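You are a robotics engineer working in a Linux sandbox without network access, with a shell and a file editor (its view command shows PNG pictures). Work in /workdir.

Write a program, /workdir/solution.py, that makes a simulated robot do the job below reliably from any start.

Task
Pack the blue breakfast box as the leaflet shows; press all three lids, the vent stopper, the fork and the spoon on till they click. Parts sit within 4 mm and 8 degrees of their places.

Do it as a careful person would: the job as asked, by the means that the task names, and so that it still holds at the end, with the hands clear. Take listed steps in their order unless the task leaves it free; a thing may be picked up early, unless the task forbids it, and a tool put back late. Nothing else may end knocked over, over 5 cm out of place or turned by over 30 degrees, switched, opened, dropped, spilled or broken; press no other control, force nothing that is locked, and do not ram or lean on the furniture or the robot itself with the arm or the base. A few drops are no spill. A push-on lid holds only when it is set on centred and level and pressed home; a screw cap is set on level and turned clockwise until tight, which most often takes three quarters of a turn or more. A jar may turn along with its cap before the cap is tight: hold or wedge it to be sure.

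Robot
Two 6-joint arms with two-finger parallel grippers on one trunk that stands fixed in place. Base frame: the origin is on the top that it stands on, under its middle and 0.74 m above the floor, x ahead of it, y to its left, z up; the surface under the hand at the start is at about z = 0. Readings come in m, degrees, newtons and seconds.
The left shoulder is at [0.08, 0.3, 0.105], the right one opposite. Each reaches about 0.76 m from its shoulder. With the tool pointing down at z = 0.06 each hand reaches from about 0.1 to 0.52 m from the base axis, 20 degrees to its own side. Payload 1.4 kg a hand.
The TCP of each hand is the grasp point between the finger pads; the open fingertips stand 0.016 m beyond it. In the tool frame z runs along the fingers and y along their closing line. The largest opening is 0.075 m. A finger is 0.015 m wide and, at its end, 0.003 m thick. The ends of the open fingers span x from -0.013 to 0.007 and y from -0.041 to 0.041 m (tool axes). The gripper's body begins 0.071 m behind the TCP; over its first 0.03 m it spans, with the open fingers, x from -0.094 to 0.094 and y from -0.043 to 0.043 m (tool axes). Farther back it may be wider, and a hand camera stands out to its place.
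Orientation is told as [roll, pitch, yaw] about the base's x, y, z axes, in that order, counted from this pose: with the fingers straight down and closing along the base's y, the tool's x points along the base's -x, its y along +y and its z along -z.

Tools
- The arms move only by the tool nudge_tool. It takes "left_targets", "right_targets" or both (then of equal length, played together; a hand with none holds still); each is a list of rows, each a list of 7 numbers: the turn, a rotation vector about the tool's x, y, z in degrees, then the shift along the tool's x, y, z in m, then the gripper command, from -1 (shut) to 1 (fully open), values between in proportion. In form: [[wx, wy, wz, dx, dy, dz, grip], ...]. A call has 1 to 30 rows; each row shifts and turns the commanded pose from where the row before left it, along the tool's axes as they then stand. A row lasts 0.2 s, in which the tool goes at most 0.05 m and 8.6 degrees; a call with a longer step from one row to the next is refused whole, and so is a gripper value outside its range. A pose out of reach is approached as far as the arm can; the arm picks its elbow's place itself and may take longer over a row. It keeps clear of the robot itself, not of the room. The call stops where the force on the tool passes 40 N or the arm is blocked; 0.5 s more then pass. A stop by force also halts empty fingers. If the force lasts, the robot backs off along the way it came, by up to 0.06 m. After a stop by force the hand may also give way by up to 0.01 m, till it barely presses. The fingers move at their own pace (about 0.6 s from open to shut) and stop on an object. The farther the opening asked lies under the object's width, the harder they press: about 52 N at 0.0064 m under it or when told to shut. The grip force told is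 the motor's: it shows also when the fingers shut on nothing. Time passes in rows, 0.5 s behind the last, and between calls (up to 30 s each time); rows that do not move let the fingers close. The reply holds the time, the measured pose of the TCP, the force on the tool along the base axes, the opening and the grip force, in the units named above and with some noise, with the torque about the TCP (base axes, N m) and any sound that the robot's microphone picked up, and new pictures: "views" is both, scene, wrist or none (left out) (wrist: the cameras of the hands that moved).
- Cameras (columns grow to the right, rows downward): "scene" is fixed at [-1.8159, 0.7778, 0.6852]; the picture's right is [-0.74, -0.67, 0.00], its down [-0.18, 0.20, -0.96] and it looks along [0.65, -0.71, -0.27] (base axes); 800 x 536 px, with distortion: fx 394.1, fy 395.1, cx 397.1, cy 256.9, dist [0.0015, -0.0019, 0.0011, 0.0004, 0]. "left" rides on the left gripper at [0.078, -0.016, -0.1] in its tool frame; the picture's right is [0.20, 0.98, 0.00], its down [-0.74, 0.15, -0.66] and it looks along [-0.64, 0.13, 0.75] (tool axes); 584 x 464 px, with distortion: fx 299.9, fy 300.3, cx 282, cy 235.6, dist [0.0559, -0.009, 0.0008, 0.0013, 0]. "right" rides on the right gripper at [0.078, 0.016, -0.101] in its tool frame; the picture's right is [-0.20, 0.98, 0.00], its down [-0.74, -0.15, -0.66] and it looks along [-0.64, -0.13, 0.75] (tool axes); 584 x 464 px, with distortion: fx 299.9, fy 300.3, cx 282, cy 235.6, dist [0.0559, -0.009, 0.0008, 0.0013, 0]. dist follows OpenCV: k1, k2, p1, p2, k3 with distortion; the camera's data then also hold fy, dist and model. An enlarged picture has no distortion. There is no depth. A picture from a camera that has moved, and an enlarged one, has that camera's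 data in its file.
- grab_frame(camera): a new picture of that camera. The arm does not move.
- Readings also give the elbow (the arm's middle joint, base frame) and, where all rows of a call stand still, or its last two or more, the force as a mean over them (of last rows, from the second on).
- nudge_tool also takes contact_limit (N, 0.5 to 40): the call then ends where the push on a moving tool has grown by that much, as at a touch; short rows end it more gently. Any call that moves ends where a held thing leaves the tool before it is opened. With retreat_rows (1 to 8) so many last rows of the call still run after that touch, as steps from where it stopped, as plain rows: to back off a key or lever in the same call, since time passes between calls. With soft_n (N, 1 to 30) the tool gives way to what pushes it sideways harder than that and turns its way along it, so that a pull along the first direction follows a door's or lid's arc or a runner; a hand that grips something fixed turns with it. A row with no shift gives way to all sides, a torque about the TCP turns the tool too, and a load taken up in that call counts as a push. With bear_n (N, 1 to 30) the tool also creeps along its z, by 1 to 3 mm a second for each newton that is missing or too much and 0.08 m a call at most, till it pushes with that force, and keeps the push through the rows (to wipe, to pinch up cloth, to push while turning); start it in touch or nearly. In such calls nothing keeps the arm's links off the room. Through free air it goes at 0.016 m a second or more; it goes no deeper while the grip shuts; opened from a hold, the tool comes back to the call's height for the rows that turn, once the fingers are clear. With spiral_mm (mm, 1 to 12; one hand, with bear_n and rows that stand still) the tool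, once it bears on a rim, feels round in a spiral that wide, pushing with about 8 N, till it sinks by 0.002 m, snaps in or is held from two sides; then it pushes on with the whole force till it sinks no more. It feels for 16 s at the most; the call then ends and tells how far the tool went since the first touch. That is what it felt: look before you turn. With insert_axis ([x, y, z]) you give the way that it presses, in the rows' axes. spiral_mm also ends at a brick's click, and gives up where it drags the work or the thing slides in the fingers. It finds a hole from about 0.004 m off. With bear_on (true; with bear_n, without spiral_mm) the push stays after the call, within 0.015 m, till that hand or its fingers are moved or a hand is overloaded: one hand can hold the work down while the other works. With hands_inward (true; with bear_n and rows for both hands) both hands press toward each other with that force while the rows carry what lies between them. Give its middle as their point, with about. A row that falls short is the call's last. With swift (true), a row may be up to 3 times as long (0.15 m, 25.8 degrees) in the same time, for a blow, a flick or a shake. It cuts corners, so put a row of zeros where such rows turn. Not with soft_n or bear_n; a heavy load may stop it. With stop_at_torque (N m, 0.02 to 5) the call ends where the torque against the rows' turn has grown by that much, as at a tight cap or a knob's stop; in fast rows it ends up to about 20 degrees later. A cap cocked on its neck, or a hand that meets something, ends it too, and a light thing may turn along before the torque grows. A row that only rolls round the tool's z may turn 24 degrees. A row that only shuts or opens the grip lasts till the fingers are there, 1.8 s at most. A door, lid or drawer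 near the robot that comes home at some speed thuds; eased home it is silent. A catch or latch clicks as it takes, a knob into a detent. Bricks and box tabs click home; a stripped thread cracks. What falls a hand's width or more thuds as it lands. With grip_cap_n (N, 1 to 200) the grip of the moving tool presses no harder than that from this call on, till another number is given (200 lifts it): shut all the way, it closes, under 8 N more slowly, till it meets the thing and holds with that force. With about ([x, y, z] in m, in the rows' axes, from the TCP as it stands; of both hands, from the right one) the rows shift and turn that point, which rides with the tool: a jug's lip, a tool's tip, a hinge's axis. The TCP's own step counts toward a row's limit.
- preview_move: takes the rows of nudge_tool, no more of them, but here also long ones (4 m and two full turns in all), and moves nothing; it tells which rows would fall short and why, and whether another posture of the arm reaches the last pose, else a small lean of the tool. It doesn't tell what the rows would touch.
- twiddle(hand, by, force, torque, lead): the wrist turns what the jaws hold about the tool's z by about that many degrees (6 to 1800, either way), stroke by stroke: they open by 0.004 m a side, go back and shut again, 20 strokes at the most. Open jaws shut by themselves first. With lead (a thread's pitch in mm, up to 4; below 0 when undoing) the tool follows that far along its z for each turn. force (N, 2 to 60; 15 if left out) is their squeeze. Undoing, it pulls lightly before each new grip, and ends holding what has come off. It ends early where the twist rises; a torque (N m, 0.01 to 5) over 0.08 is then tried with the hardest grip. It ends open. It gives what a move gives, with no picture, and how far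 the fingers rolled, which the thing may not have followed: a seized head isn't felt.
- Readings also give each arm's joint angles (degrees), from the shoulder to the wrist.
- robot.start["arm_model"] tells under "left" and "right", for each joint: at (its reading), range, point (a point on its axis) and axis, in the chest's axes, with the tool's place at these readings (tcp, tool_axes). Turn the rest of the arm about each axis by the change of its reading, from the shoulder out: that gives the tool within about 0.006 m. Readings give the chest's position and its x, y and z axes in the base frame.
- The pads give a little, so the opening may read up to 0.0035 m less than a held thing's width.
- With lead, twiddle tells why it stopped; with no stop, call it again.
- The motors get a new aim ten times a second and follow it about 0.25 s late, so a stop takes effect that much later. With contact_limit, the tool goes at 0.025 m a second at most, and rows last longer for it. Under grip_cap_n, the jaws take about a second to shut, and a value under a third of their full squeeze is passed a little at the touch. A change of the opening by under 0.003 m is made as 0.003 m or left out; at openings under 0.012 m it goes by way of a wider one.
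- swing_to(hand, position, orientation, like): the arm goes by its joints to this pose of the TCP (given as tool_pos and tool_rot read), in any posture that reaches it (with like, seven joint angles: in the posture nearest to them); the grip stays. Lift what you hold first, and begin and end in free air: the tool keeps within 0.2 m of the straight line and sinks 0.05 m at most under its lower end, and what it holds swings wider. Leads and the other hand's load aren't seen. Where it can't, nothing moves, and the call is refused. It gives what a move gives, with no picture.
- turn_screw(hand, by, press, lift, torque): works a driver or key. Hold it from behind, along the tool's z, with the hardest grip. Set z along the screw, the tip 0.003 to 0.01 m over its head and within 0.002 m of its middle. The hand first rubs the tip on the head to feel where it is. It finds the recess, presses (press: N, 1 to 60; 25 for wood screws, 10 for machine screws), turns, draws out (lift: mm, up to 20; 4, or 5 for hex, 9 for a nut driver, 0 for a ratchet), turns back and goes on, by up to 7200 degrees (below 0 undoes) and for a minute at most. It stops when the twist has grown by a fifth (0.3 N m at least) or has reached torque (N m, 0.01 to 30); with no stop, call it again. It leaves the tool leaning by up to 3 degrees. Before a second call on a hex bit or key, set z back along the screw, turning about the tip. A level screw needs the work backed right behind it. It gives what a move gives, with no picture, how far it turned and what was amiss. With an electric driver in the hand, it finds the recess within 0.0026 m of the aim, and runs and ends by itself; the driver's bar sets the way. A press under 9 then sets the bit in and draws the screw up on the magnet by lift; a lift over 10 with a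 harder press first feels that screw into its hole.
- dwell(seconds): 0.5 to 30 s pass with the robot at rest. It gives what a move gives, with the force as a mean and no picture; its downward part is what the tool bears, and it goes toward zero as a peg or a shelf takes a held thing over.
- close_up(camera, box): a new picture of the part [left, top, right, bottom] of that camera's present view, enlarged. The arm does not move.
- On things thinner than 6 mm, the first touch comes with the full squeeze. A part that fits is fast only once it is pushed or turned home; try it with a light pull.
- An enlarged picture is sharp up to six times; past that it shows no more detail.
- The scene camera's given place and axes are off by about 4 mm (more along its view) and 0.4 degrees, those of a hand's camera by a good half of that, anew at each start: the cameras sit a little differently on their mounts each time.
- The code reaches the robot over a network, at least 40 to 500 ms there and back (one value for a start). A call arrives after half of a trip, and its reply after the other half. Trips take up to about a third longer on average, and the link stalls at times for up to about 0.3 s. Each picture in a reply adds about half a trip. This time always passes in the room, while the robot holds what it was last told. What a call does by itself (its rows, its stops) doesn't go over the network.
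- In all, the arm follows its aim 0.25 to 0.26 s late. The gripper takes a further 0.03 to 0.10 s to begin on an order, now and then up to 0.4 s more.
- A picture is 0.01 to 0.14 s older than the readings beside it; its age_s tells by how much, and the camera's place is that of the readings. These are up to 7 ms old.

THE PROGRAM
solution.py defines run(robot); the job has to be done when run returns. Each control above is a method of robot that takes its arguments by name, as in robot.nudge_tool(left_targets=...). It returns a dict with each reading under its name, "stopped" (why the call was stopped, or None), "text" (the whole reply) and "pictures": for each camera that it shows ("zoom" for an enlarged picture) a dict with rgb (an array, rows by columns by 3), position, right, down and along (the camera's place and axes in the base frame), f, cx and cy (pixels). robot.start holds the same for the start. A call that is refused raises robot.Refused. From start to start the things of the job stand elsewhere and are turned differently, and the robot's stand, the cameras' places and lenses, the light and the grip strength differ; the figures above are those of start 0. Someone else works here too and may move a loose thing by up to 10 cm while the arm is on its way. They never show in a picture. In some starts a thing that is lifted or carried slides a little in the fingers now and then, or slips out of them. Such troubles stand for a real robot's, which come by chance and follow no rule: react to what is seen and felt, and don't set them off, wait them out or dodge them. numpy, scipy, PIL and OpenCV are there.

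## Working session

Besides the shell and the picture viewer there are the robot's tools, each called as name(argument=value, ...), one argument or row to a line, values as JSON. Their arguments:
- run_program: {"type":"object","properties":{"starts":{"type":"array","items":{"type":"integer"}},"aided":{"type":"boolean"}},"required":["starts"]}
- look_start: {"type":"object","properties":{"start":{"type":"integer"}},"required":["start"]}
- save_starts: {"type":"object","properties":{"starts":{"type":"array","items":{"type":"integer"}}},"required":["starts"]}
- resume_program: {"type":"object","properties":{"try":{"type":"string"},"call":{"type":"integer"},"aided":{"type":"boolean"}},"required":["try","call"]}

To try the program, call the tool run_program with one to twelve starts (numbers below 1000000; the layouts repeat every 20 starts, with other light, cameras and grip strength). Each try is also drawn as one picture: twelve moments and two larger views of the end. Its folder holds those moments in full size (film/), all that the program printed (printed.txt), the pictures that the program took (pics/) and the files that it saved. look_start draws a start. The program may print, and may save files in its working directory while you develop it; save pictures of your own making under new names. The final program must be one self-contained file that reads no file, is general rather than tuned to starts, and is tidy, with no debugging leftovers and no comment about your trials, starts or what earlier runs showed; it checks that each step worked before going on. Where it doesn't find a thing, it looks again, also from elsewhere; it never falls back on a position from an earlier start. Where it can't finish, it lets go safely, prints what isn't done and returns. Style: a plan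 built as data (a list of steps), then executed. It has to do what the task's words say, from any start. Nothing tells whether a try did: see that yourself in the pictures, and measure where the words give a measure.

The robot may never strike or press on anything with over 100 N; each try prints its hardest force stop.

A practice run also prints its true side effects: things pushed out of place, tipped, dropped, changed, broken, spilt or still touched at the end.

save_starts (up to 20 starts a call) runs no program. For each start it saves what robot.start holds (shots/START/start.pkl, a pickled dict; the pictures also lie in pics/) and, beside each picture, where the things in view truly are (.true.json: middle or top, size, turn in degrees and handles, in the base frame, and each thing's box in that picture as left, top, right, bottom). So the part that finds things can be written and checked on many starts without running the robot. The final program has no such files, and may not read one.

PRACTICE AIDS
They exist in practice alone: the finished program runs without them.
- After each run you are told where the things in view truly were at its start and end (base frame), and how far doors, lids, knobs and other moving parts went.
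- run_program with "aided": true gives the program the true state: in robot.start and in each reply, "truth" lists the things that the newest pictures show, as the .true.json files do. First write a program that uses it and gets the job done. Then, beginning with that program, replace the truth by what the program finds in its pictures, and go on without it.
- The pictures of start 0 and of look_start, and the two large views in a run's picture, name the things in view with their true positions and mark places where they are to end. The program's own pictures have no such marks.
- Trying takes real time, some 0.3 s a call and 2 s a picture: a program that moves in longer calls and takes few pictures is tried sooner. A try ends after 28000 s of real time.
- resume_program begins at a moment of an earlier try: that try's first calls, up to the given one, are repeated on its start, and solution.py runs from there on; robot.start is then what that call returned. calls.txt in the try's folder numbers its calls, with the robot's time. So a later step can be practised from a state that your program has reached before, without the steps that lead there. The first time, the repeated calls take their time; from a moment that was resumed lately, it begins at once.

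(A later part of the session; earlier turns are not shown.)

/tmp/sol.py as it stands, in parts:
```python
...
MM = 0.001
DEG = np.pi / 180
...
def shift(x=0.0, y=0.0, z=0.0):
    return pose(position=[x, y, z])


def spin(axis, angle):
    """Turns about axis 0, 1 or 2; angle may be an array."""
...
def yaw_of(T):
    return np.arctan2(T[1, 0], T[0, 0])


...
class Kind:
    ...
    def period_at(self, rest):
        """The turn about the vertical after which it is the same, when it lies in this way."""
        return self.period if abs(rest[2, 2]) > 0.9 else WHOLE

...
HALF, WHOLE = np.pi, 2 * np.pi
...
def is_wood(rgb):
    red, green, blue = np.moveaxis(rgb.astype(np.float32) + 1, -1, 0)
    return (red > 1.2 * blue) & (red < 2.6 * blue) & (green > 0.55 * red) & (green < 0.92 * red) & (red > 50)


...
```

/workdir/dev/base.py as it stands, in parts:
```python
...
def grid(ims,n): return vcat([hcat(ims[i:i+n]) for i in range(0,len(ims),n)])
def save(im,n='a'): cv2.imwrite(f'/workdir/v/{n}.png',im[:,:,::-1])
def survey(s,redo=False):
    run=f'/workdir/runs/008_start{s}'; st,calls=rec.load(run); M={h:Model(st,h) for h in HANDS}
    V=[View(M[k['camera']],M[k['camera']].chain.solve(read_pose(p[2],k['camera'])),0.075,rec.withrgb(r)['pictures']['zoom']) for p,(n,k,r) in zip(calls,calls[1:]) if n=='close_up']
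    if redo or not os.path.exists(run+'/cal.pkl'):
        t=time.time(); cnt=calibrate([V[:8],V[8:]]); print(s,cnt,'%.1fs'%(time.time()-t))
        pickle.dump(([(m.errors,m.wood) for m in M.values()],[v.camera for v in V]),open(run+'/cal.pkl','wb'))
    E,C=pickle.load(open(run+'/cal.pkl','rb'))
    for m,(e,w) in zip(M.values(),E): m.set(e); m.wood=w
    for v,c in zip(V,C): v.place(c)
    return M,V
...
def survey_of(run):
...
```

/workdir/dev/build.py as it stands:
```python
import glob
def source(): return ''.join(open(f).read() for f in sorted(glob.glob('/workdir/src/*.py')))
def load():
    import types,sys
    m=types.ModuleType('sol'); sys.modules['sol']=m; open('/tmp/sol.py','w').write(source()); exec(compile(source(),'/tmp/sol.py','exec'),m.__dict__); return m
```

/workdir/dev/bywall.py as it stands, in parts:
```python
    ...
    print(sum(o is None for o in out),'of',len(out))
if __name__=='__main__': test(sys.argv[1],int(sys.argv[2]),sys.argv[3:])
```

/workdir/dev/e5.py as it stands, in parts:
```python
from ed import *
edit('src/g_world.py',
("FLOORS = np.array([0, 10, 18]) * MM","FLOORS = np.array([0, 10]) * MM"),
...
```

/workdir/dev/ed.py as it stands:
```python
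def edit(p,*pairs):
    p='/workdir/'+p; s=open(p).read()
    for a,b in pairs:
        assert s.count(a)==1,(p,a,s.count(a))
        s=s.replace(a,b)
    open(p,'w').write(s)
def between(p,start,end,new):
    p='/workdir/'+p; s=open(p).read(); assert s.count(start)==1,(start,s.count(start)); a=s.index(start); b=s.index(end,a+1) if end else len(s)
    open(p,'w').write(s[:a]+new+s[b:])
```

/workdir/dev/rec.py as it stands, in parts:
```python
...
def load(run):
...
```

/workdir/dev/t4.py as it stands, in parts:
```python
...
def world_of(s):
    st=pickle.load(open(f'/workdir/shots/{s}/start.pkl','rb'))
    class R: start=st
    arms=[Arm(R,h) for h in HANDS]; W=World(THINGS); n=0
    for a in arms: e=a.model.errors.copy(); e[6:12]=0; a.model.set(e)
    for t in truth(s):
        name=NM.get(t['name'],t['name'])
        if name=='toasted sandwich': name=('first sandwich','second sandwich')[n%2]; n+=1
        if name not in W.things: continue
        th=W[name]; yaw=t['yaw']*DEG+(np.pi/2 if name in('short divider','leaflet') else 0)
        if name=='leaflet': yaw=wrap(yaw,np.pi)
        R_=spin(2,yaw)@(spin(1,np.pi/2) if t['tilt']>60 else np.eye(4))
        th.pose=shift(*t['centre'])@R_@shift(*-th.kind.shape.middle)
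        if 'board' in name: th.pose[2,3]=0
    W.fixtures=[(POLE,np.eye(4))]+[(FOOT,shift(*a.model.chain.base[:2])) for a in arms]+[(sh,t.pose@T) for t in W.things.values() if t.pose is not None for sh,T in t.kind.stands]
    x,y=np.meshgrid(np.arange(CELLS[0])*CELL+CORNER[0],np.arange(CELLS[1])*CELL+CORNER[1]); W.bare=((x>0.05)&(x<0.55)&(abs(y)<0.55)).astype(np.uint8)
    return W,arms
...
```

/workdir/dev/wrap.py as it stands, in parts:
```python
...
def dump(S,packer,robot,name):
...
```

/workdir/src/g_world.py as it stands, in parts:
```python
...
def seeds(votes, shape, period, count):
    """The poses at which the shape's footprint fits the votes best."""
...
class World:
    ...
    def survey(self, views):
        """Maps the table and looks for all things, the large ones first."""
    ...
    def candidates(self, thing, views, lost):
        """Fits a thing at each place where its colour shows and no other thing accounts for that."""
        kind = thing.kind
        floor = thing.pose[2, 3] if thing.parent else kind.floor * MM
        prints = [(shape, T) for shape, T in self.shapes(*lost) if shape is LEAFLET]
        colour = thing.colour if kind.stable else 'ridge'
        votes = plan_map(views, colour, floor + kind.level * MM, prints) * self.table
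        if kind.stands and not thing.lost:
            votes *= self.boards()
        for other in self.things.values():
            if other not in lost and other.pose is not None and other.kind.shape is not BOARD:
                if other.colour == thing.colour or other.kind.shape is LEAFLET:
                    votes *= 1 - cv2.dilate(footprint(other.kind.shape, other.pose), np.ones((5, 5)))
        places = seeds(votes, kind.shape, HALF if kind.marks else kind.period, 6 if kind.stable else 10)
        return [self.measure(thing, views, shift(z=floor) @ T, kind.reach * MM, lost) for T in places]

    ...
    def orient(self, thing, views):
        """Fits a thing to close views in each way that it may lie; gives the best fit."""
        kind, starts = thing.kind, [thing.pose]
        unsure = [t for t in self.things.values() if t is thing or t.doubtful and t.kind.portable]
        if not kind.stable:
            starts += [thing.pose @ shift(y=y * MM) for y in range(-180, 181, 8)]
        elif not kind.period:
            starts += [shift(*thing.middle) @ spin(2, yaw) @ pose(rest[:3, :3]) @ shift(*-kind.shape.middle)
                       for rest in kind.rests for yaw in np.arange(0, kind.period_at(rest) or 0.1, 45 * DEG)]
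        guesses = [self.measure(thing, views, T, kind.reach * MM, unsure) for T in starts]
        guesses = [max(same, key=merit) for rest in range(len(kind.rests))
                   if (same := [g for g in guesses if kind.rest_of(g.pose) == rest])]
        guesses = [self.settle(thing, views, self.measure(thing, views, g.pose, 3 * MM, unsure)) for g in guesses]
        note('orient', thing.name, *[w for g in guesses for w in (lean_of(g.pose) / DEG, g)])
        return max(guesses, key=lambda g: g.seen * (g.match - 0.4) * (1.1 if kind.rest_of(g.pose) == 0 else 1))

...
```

save_starts(
  starts=[400,401,402,403,404,405,406,407,408,409,410,411,412,413,414,415,416,417,418,419],
)

```text
shots/400: start.pkl, pics/000_scene.true.json, pics/000_right.true.json, pics/000_left.true.json
shots/401: start.pkl, pics/000_scene.true.json, pics/000_right.true.json, pics/000_left.true.json
shots/402: start.pkl, pics/000_scene.true.json, pics/000_right.true.json, pics/000_left.true.json
shots/403: start.pkl, pics/000_scene.true.json, pics/000_right.true.json, pics/000_left.true.json
shots/404: start.pkl, pics/000_scene.true.json, pics/000_right.true.json, pics/000_left.true.json
shots/405: start.pkl, pics/000_scene.true.json, pics/000_right.true.json, pics/000_left.true.json
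shots/406: start.pkl, pics/000_scene.true.json, pics/000_right.true.json, pics/000_left.true.json
shots/407: start.pkl, pics/000_scene.true.json, pics/000_right.true.json, pics/000_left.true.json
shots/408: start.pkl, pics/000_scene.true.json, pics/000_right.true.json, pics/000_left.true.json
shots/409: start.pkl, pics/000_scene.true.json, pics/000_right.true.json, pics/000_left.true.json
shots/410: start.pkl, pics/000_scene.true.json, pics/000_right.true.json, pics/000_left.true.json
shots/411: start.pkl, pics/000_scene.true.json, pics/000_right.true.json, pics/000_left.true.json
shots/412: start.pkl, pics/000_scene.true.json, pics/000_right.true.json, pics/000_left.true.json
shots/413: start.pkl, pics/000_scene.true.json, pics/000_right.true.json, pics/000_left.true.json
shots/414: start.pkl, pics/000_scene.true.json, pics/000_right.true.json, pics/000_left.true.json
shots/415: start.pkl, pics/000_scene.true.json, pics/000_right.true.json, pics/000_left.true.json
shots/416: start.pkl, pics/000_scene.true.json, pics/000_right.true.json, pics/000_left.true.json
shots/417: start.pkl, pics/000_scene.true.json, pics/000_right.true.json, pics/000_left.true.json
shots/418: start.pkl, pics/000_scene.true.json, pics/000_right.true.json, pics/000_left.true.json
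shots/419: start.pkl, pics/000_scene.true.json, pics/000_right.true.json, pics/000_left.true.json
```

save_starts(
  starts=[420,421,422,423,424,425,426,427,428,429,430,431,432,433,434,435,436,437,438,439],
)

```text
shots/420: start.pkl, pics/000_scene.true.json, pics/000_right.true.json, pics/000_left.true.json
shots/421: start.pkl, pics/000_scene.true.json, pics/000_right.true.json, pics/000_left.true.json
shots/422: start.pkl, pics/000_scene.true.json, pics/000_right.true.json, pics/000_left.true.json
shots/423: start.pkl, pics/000_scene.true.json, pics/000_right.true.json, pics/000_left.true.json
shots/424: start.pkl, pics/000_scene.true.json, pics/000_right.true.json, pics/000_left.true.json
shots/425: start.pkl, pics/000_scene.true.json, pics/000_right.true.json, pics/000_left.true.json
shots/426: start.pkl, pics/000_scene.true.json, pics/000_right.true.json, pics/000_left.true.json
shots/427: start.pkl, pics/000_scene.true.json, pics/000_right.true.json, pics/000_left.true.json
shots/428: start.pkl, pics/000_scene.true.json, pics/000_right.true.json, pics/000_left.true.json
shots/429: start.pkl, pics/000_scene.true.json, pics/000_right.true.json, pics/000_left.true.json
shots/430: start.pkl, pics/000_scene.true.json, pics/000_right.true.json, pics/000_left.true.json
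shots/431: start.pkl, pics/000_scene.true.json, pics/000_right.true.json, pics/000_left.true.json
shots/432: start.pkl, pics/000_scene.true.json, pics/000_right.true.json, pics/000_left.true.json
shots/433: start.pkl, pics/000_scene.true.json, pics/000_right.true.json, pics/000_left.true.json
shots/434: start.pkl, pics/000_scene.true.json, pics/000_right.true.json, pics/000_left.true.json
shots/435: start.pkl, pics/000_scene.true.json, pics/000_right.true.json, pics/000_left.true.json
shots/436: start.pkl, pics/000_scene.true.json, pics/000_right.true.json, pics/000_left.true.json
shots/437: start.pkl, pics/000_scene.true.json, pics/000_right.true.json, pics/000_left.true.json
shots/438: start.pkl, pics/000_scene.true.json, pics/000_right.true.json, pics/000_left.true.json
shots/439: start.pkl, pics/000_scene.true.json, pics/000_right.true.json, pics/000_left.true.json
```

save_starts(
  starts=[440,441,442,443,444,445,446,447,448,449,450,451,452,453,454,455,456,457,458,459],
)

```text
shots/440: start.pkl, pics/000_scene.true.json, pics/000_right.true.json, pics/000_left.true.json
shots/441: start.pkl, pics/000_scene.true.json, pics/000_right.true.json, pics/000_left.true.json
shots/442: start.pkl, pics/000_scene.true.json, pics/000_right.true.json, pics/000_left.true.json
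shots/443: start.pkl, pics/000_scene.true.json, pics/000_right.true.json, pics/000_left.true.json
shots/444: start.pkl, pics/000_scene.true.json, pics/000_right.true.json, pics/000_left.true.json
shots/445: start.pkl, pics/000_scene.true.json, pics/000_right.true.json, pics/000_left.true.json
shots/446: start.pkl, pics/000_scene.true.json, pics/000_right.true.json, pics/000_left.true.json
shots/447: start.pkl, pics/000_scene.true.json, pics/000_right.true.json, pics/000_left.true.json
shots/448: start.pkl, pics/000_scene.true.json, pics/000_right.true.json, pics/000_left.true.json
shots/449: start.pkl, pics/000_scene.true.json, pics/000_right.true.json, pics/000_left.true.json
shots/450: start.pkl, pics/000_scene.true.json, pics/000_right.true.json, pics/000_left.true.json
shots/451: start.pkl, pics/000_scene.true.json, pics/000_right.true.json, pics/000_left.true.json
shots/452: start.pkl, pics/000_scene.true.json, pics/000_right.true.json, pics/000_left.true.json
shots/453: start.pkl, pics/000_scene.true.json, pics/000_right.true.json, pics/000_left.true.json
shots/454: start.pkl, pics/000_scene.true.json, pics/000_right.true.json, pics/000_left.true.json
shots/455: start.pkl, pics/000_scene.true.json, pics/000_right.true.json, pics/000_left.true.json
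shots/456: start.pkl, pics/000_scene.true.json, pics/000_right.true.json, pics/000_left.true.json
shots/457: start.pkl, pics/000_scene.true.json, pics/000_right.true.json, pics/000_left.true.json
shots/458: start.pkl, pics/000_scene.true.json, pics/000_right.true.json, pics/000_left.true.json
shots/459: start.pkl, pics/000_scene.true.json, pics/000_right.true.json, pics/000_left.true.json
```

save_starts(
  starts=[460,461,462,463,464,465,466,467,468,469,470,471,472,473,474,475,476,477,478,479],
)

```text
shots/460: start.pkl, pics/000_scene.true.json, pics/000_right.true.json, pics/000_left.true.json
shots/461: start.pkl, pics/000_scene.true.json, pics/000_right.true.json, pics/000_left.true.json
shots/462: start.pkl, pics/000_scene.true.json, pics/000_right.true.json, pics/000_left.true.json
shots/463: start.pkl, pics/000_scene.true.json, pics/000_right.true.json, pics/000_left.true.json
shots/464: start.pkl, pics/000_scene.true.json, pics/000_right.true.json, pics/000_left.true.json
shots/465: start.pkl, pics/000_scene.true.json, pics/000_right.true.json, pics/000_left.true.json
shots/466: start.pkl, pics/000_scene.true.json, pics/000_right.true.json, pics/000_left.true.json
shots/467: start.pkl, pics/000_scene.true.json, pics/000_right.true.json, pics/000_left.true.json
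shots/468: start.pkl, pics/000_scene.true.json, pics/000_right.true.json, pics/000_left.true.json
shots/469: start.pkl, pics/000_scene.true.json, pics/000_right.true.json, pics/000_left.true.json
shots/470: start.pkl, pics/000_scene.true.json, pics/000_right.true.json, pics/000_left.true.json
shots/471: start.pkl, pics/000_scene.true.json, pics/000_right.true.json, pics/000_left.true.json
shots/472: start.pkl, pics/000_scene.true.json, pics/000_right.true.json, pics/000_left.true.json
shots/473: start.pkl, pics/000_scene.true.json, pics/000_right.true.json, pics/000_left.true.json
shots/474: start.pkl, pics/000_scene.true.json, pics/000_right.true.json, pics/000_left.true.json
shots/475: start.pkl, pics/000_scene.true.json, pics/000_right.true.json, pics/000_left.true.json
shots/476: start.pkl, pics/000_scene.true.json, pics/000_right.true.json, pics/000_left.true.json
shots/477: start.pkl, pics/000_scene.true.json, pics/000_right.true.json, pics/000_left.true.json
shots/478: start.pkl, pics/000_scene.true.json, pics/000_right.true.json, pics/000_left.true.json
shots/479: start.pkl, pics/000_scene.true.json, pics/000_right.true.json, pics/000_left.true.json
```

save_starts(
  starts=[480,481,482,483,484,485,486,487,488,489,490,491,492,493,494,495,496,497,498,499],
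)

```text
shots/480: start.pkl, pics/000_scene.true.json, pics/000_right.true.json, pics/000_left.true.json
shots/481: start.pkl, pics/000_scene.true.json, pics/000_right.true.json, pics/000_left.true.json
shots/482: start.pkl, pics/000_scene.true.json, pics/000_right.true.json, pics/000_left.true.json
shots/483: start.pkl, pics/000_scene.true.json, pics/000_right.true.json, pics/000_left.true.json
shots/484: start.pkl, pics/000_scene.true.json, pics/000_right.true.json, pics/000_left.true.json
shots/485: start.pkl, pics/000_scene.true.json, pics/000_right.true.json, pics/000_left.true.json
shots/486: start.pkl, pics/000_scene.true.json, pics/000_right.true.json, pics/000_left.true.json
shots/487: start.pkl, pics/000_scene.true.json, pics/000_right.true.json, pics/000_left.true.json
shots/488: start.pkl, pics/000_scene.true.json, pics/000_right.true.json, pics/000_left.true.json
shots/489: start.pkl, pics/000_scene.true.json, pics/000_right.true.json, pics/000_left.true.json
shots/490: start.pkl, pics/000_scene.true.json, pics/000_right.true.json, pics/000_left.true.json
shots/491: start.pkl, pics/000_scene.true.json, pics/000_right.true.json, pics/000_left.true.json
shots/492: start.pkl, pics/000_scene.true.json, pics/000_right.true.json, pics/000_left.true.json
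shots/493: start.pkl, pics/000_scene.true.json, pics/000_right.true.json, pics/000_left.true.json
shots/494: start.pkl, pics/000_scene.true.json, pics/000_right.true.json, pics/000_left.true.json
shots/495: start.pkl, pics/000_scene.true.json, pics/000_right.true.json, pics/000_left.true.json
shots/496: start.pkl, pics/000_scene.true.json, pics/000_right.true.json, pics/000_left.true.json
shots/497: start.pkl, pics/000_scene.true.json, pics/000_right.true.json, pics/000_left.true.json
shots/498: start.pkl, pics/000_scene.true.json, pics/000_right.true.json, pics/000_left.true.json
shots/499: start.pkl, pics/000_scene.true.json, pics/000_right.true.json, pics/000_left.true.json
```

```bash
cd /workdir; cat dev/rec.py; cat > dev/expo.py <<'EOF'
from base import *
rows=[]
def stats(im):
    c=cv2.GaussianBlur(im,(0,0),0.6)[::3,::3].reshape(-1,3); w=np.median(c[S.is_wood(c)],axis=0)
    g=im.astype(np.float32).mean(2); hf=g-cv2.GaussianBlur(g,(0,0),1.0)
    noise=np.median(np.abs(hf[400:460,100:500]))
    return [*w,np.log(w[0]/w[1]),np.log(w[1]/w[2]),(c[:,0]>250).mean(),S.is_wood(c).mean(),noise,np.percentile(np.abs(hf),99.5)/w[1]]
out={}
for f in glob.glob('/workdir/shots/*/start.pkl'):
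    s=int(f.split('/')[-2]); P=pickle.load(open(f,'rb'))['pictures']
    for h in HANDS: out[s,h]=stats(P[h]['rgb'])
for f in glob.glob('/workdir/runs/*/pics/000_left.png'):
    s=int(f.split('/')[-3].split('start')[1])
    if (s,'left') in out: continue
    for h in HANDS: out[s,h]=stats(cv2.imread(f.replace('left',h))[:,:,::-1])
pickle.dump(out,open('/workdir/dev/expo.pkl','wb'))
K=list(out); A=np.array([out[k] for k in K]); print(len(K))
for i,n in enumerate('R G B rg gb clip woodshare noise sharp'.split()):
    o=np.argsort(A[:,i]); print(n,np.percentile(A[:,i],[0,2,10,50,90,98,100]).round(2),'low',[f'{K[j][0]}{K[j][1][0]}' for j in o[:6]],'high',[f'{K[j][0]}{K[j][1][0]}' for j in o[::-1][:8]])
for k in ((263,'right'),(263,'left'),(261,'right')): print(k,np.round(out.get(k,[0]),2))
EOF
./py expo.py; ls runs/132_start263/pics | head -5
```

```text
"""Records the robot's replies so that a try can be replayed offline."""
import pickle,glob,cv2,numpy as np
def strip(r):
    r=dict(r); r['pictures']={c:{k:v for k,v in p.items() if k!='rgb'} for c,p in r.get('pictures',{}).items()}; return r
class Rec:
    def __init__(s,robot):
        s._r=robot; s.Refused=robot.Refused; s.start=robot.start; s.f=open('calls.pkl','wb'); pickle.dump(strip(robot.start),s.f); s.n=0; s.npic=0; s.truth=None
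    def __getattr__(s,name):
        def call(**k):
            s.n+=1
            try: r=getattr(s._r,name)(**k)
            except s.Refused as e:
                pickle.dump((name,k,str(e)),s.f); s.f.flush(); raise
            if r.get('pictures'): s.npic+=1; s.truth=r.get('truth')
            pickle.dump((name,k,strip(r)),s.f); s.f.flush(); return r
        return call
def load(run):
    out=[]
    with open(run+'/calls.pkl','rb') as f:
        try:
            while True: out.append(pickle.load(f))
        except (EOFError,pickle.UnpicklingError): pass
    files=sorted(glob.glob(run+'/pics/*_zoom.png'),key=lambda f:int(f.split('/')[-1].split('_')[0])); i=int('zoom' in out[0]['pictures'])
    for name,k,r in out[1:]:
        if isinstance(r,dict) and 'zoom' in r['pictures']:
            r['pictures']['zoom']['file']=files[i] if i<len(files) else None; i+=1
    return out[0],out[1:]
def withrgb(r):
    r=dict(r); r['pictures']={c:dict(p,rgb=cv2.imread(p['file'])[:,:,::-1].copy()) for c,p in r['pictures'].items()}; return r
class End(BaseException): pass
class Replay:
    class Refused(Exception): pass
    def __init__(s,run,stop=None):
        s.start,s.calls=load(run); s.n=0; s.npic=0; s.stop=stop; s.truth=None; s.arms=[]
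    def __getattr__(s,name):
        def call(**k):
            if s.n>=len(s.calls) or (s.stop and s.n>=s.stop): raise End()
            if name=='nudge_tool' and s.calls[s.n][0]!=name: return withrgb(dict(next(c[2] for c in s.calls[:s.n][::-1] if c[0]==name),stopped=None))
            while name=='close_up' and s.calls[s.n][0]=='nudge_tool':
                for a in s.arms: a.reply=s.calls[s.n][2]
                s.n+=1
            if name=='nudge_tool':
                for a in s.arms: a.reply=s.calls[s.n][2]
            nm,kk,r=s.calls[s.n]; s.n+=1
            if nm!=name: raise End(f'call {s.n}: {name} but recorded {nm}')
            if isinstance(r,str): raise s.Refused(r)
            if r.get('pictures'): s.npic+=1; s.truth=r.get('truth')
            return withrgb(r)
        return call
680
R [ 92.   109.   124.   146.   172.   189.84 237.  ] low ['71l', '466r', '8r', '248l', '355l', '206r'] high ['263r', '345l', '497l', '201r', '154r', '36r', '443r', '426l']
G [ 74.    85.    99.   117.   139.   151.42 191.  ] low ['466r', '71l', '355l', '206r', '8r', '368r'] high ['263r', '443r', '201r', '345l', '36r', '154r', '467r', '497l']
B [ 56.  63.  73.  88. 106. 117. 147.] low ['466r', '64l', '71l', '206r', '55l', '387l'] high ['263r', '443r', '201r', '467r', '154r', '36r', '491r', '345l']
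rg [0.11 0.15 0.18 0.23 0.26 0.28 0.3 ] low ['249r', '261r', '204r', '423r', '441l', '26r'] high ['85l', '119l', '382r', '382l', '431l', '429l', '200l', '368r']
gb [0.1  0.2  0.23 0.28 0.33 0.36 0.44] low ['367r', '204r', '255r', '210r', '261r', '492l'] high ['101l', '369l', '412l', '64l', '119l', '480l', '382l', '254l']
clip [0.   0.   0.   0.   0.01 0.05 0.3 ] low ['1r', '419r', '309l', '309r', '339l', '350r'] high ['263r', '345l', '316l', '246l', '457r', '80r', '258l', '497r']
woodshare [0.09 0.22 0.25 0.29 0.42 0.63 0.92] low ['261r', '13l', '473l', '493l', '213l', '313l'] high ['314r', '200l', '0l', '371l', '354l', '467l', '454l', '36l']
noise [0.44 0.48 0.54 0.82 1.32 1.48 1.57] low ['81l', '454r', '60l', '456r', '364l', '323l'] high ['316l', '427l', '486l', '348l', '453r', '203l', '263l', '68r']
sharp [0.05 0.07 0.09 0.15 0.25 0.31 0.43] low ['406l', '206l', '476l', '119l', '60l', '497l'] high ['478r', '368r', '255r', '462r', '38r', '355l', '337r', '202r']
(263, 'right') [237.   191.   147.     0.22   0.26   0.3    0.27   1.09   0.26]
(263, 'left') [143.   116.    88.     0.21   0.28   0.     0.33   1.51   0.16]
(261, 'right') [134.   120.   100.     0.11   0.18   0.     0.09   1.     0.26]
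000_left.json
000_left.png
000_right.json
000_right.png
000_scene.json
```

```bash
cd /workdir; cat > dev/st.py <<'EOF'
from base import *
def startpic(s,h):
    f=glob.glob(f'/workdir/shots/{s}/pics/000_{h}.png')+glob.glob(f'/workdir/runs/*_start{s}/pics/000_{h}.png')
    if os.path.exists(f'/workdir/shots/{s}/start.pkl'): return pickle.load(open(f'/workdir/shots/{s}/start.pkl','rb'))['pictures'][h]['rgb']
    return cv2.imread(sorted(f)[0])[:,:,::-1].copy()
def lab(im,t): im=cv2.resize(im,(292,232),interpolation=cv2.INTER_AREA); cv2.putText(im,t,(4,18),0,0.6,(0,255,0),2); return im
if __name__=='__main__':
    save(grid([lab(startpic(int(a[:-1]),'left' if a[-1]=='l' else 'right'),a) for a in sys.argv[1:]],5))
EOF
./py st.py 314r 200l 371l 354l 467l 261r 13l 473l 367r 204r 466r 355l 345l 497l 443r 406l 478r 382r 369l 316l
```

```text
(no output)
```

View /workdir/v/a.png

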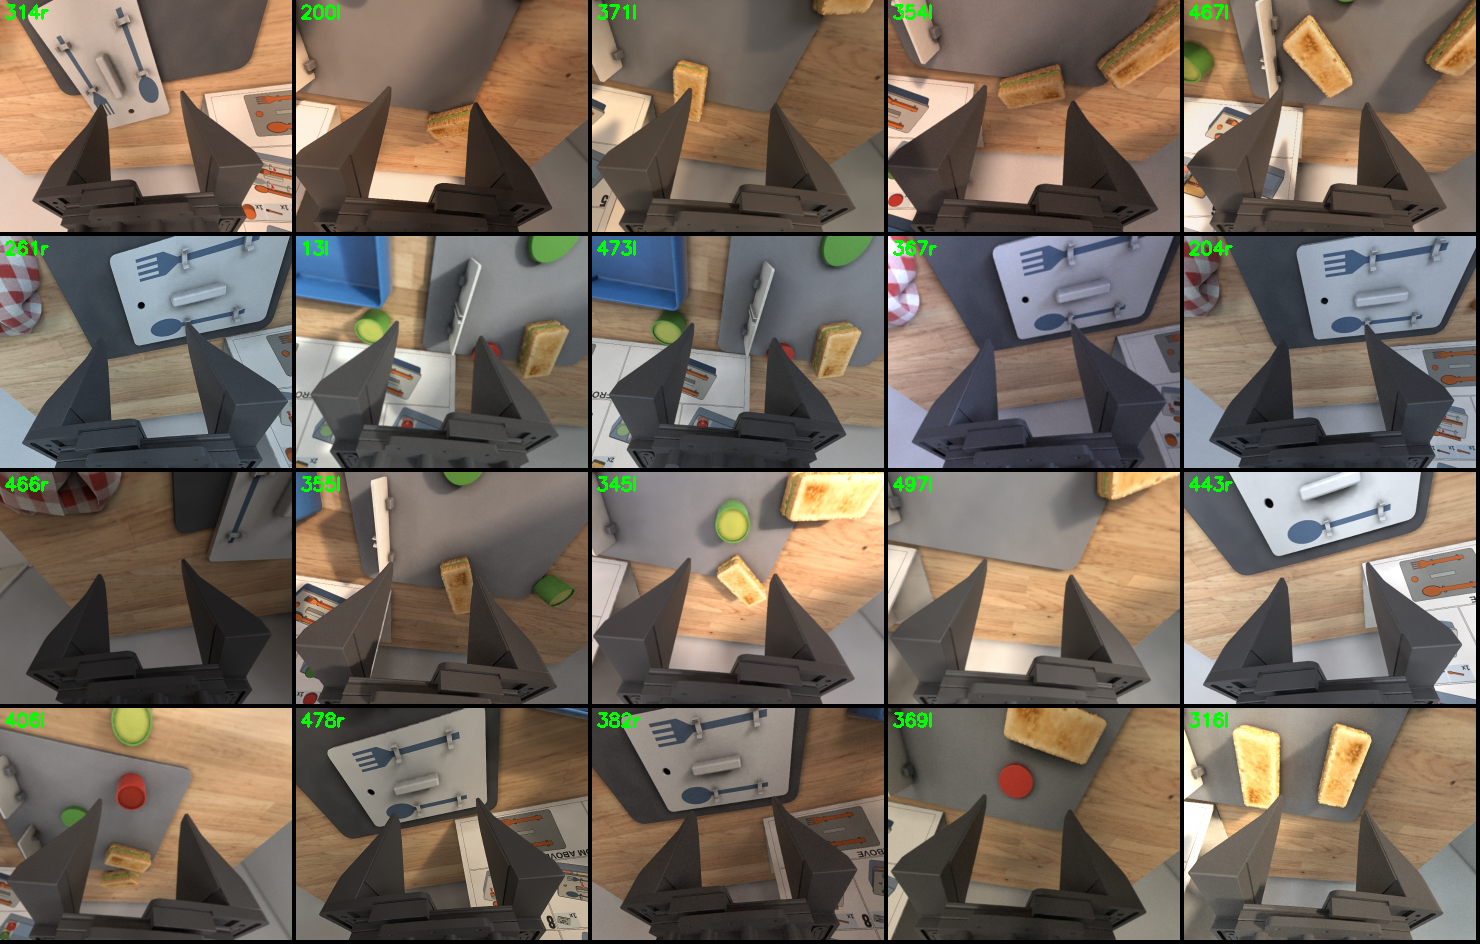

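```bash
cd /workdir; ./py - <<'EOF'
from ed import *
edit('src/g_world.py',("""        places = seeds(votes, kind.shape, HALF if kind.marks else kind.period, 6 if kind.stable else 10)
""","""        places = seeds(votes, kind.shape, min(kind.period, HALF), 6 if kind.stable else 10)
        if kind.period == WHOLE and not kind.marks:
            places += [T @ spin(2, HALF) for T in places]
"""),
("""                       for rest in kind.rests for yaw in np.arange(0, kind.period_at(rest) or 0.1, 45 * DEG)]
""","""                       for rest in kind.rests for yaw in np.arange(0, kind.period_at(rest) or 0.1, 45 * DEG)]
        else:
            starts += [thing.pose @ shift(x * MM) @ spin(2, yaw) for x in (-15, 15) for yaw in (0, HALF)]
"""))
EOF
./py - <<'EOF'
from base import *
S.note=lambda *w: print(*[('m%.2f s%d'%(x.match,x.seen*1000) if hasattr(x,'match') else x) for x in w]) if w[1] in('fork','spoon') else None
W,V=survey_of('132_start261'); t=time.time(); W.survey(V); print(time.time()-t,[round(yaw_of(W[n].pose)/DEG) for n in('fork','spoon')])
EOF
ls dev | tr '\n' ' '
```

```text
search fork [ 225.62 -204.38   24.55] 0.6904665290907548 m0.57 s704
search spoon [ 284.17 -203.12   22.72] 1.1121114053862196 m0.55 s1055
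13.851925373077393 [-90, -91]
__pycache__ base.py build.py bywall.py bywall2.py c.py cal1.py cal2.py cl.py clasps.py colstat.py d1.py d2.py dim.py e1.py e2.py e3.py e4.py e5.py e6.py ed.py errfit.py ev.py exp1.py exp2.py exp3.py exp4.py exp5.py expo.pkl expo.py fallback_063.py fallback_101.py final.py fing.py holds2.py k1.py k2.py k3.py kin.py leaf.py mot.py nstep.txt ov.py prev.pkl prevb.pkl probe.py rec.py rect.py rel.py resume.txt ribs.pkl rp.py s7.py same.py sfm.py sh.py sheet.py slants.py slim.py sp.py st.py stub.py surv.py surveys.txt sw.py t1.py t10.py t11.py t12.py t2.py t20.py t3.py t4.py t5.py t6.py t7.py t7b.py t8.py t9.py view8.py wid.py wrap.py wt.py wt2.py x.py 
```

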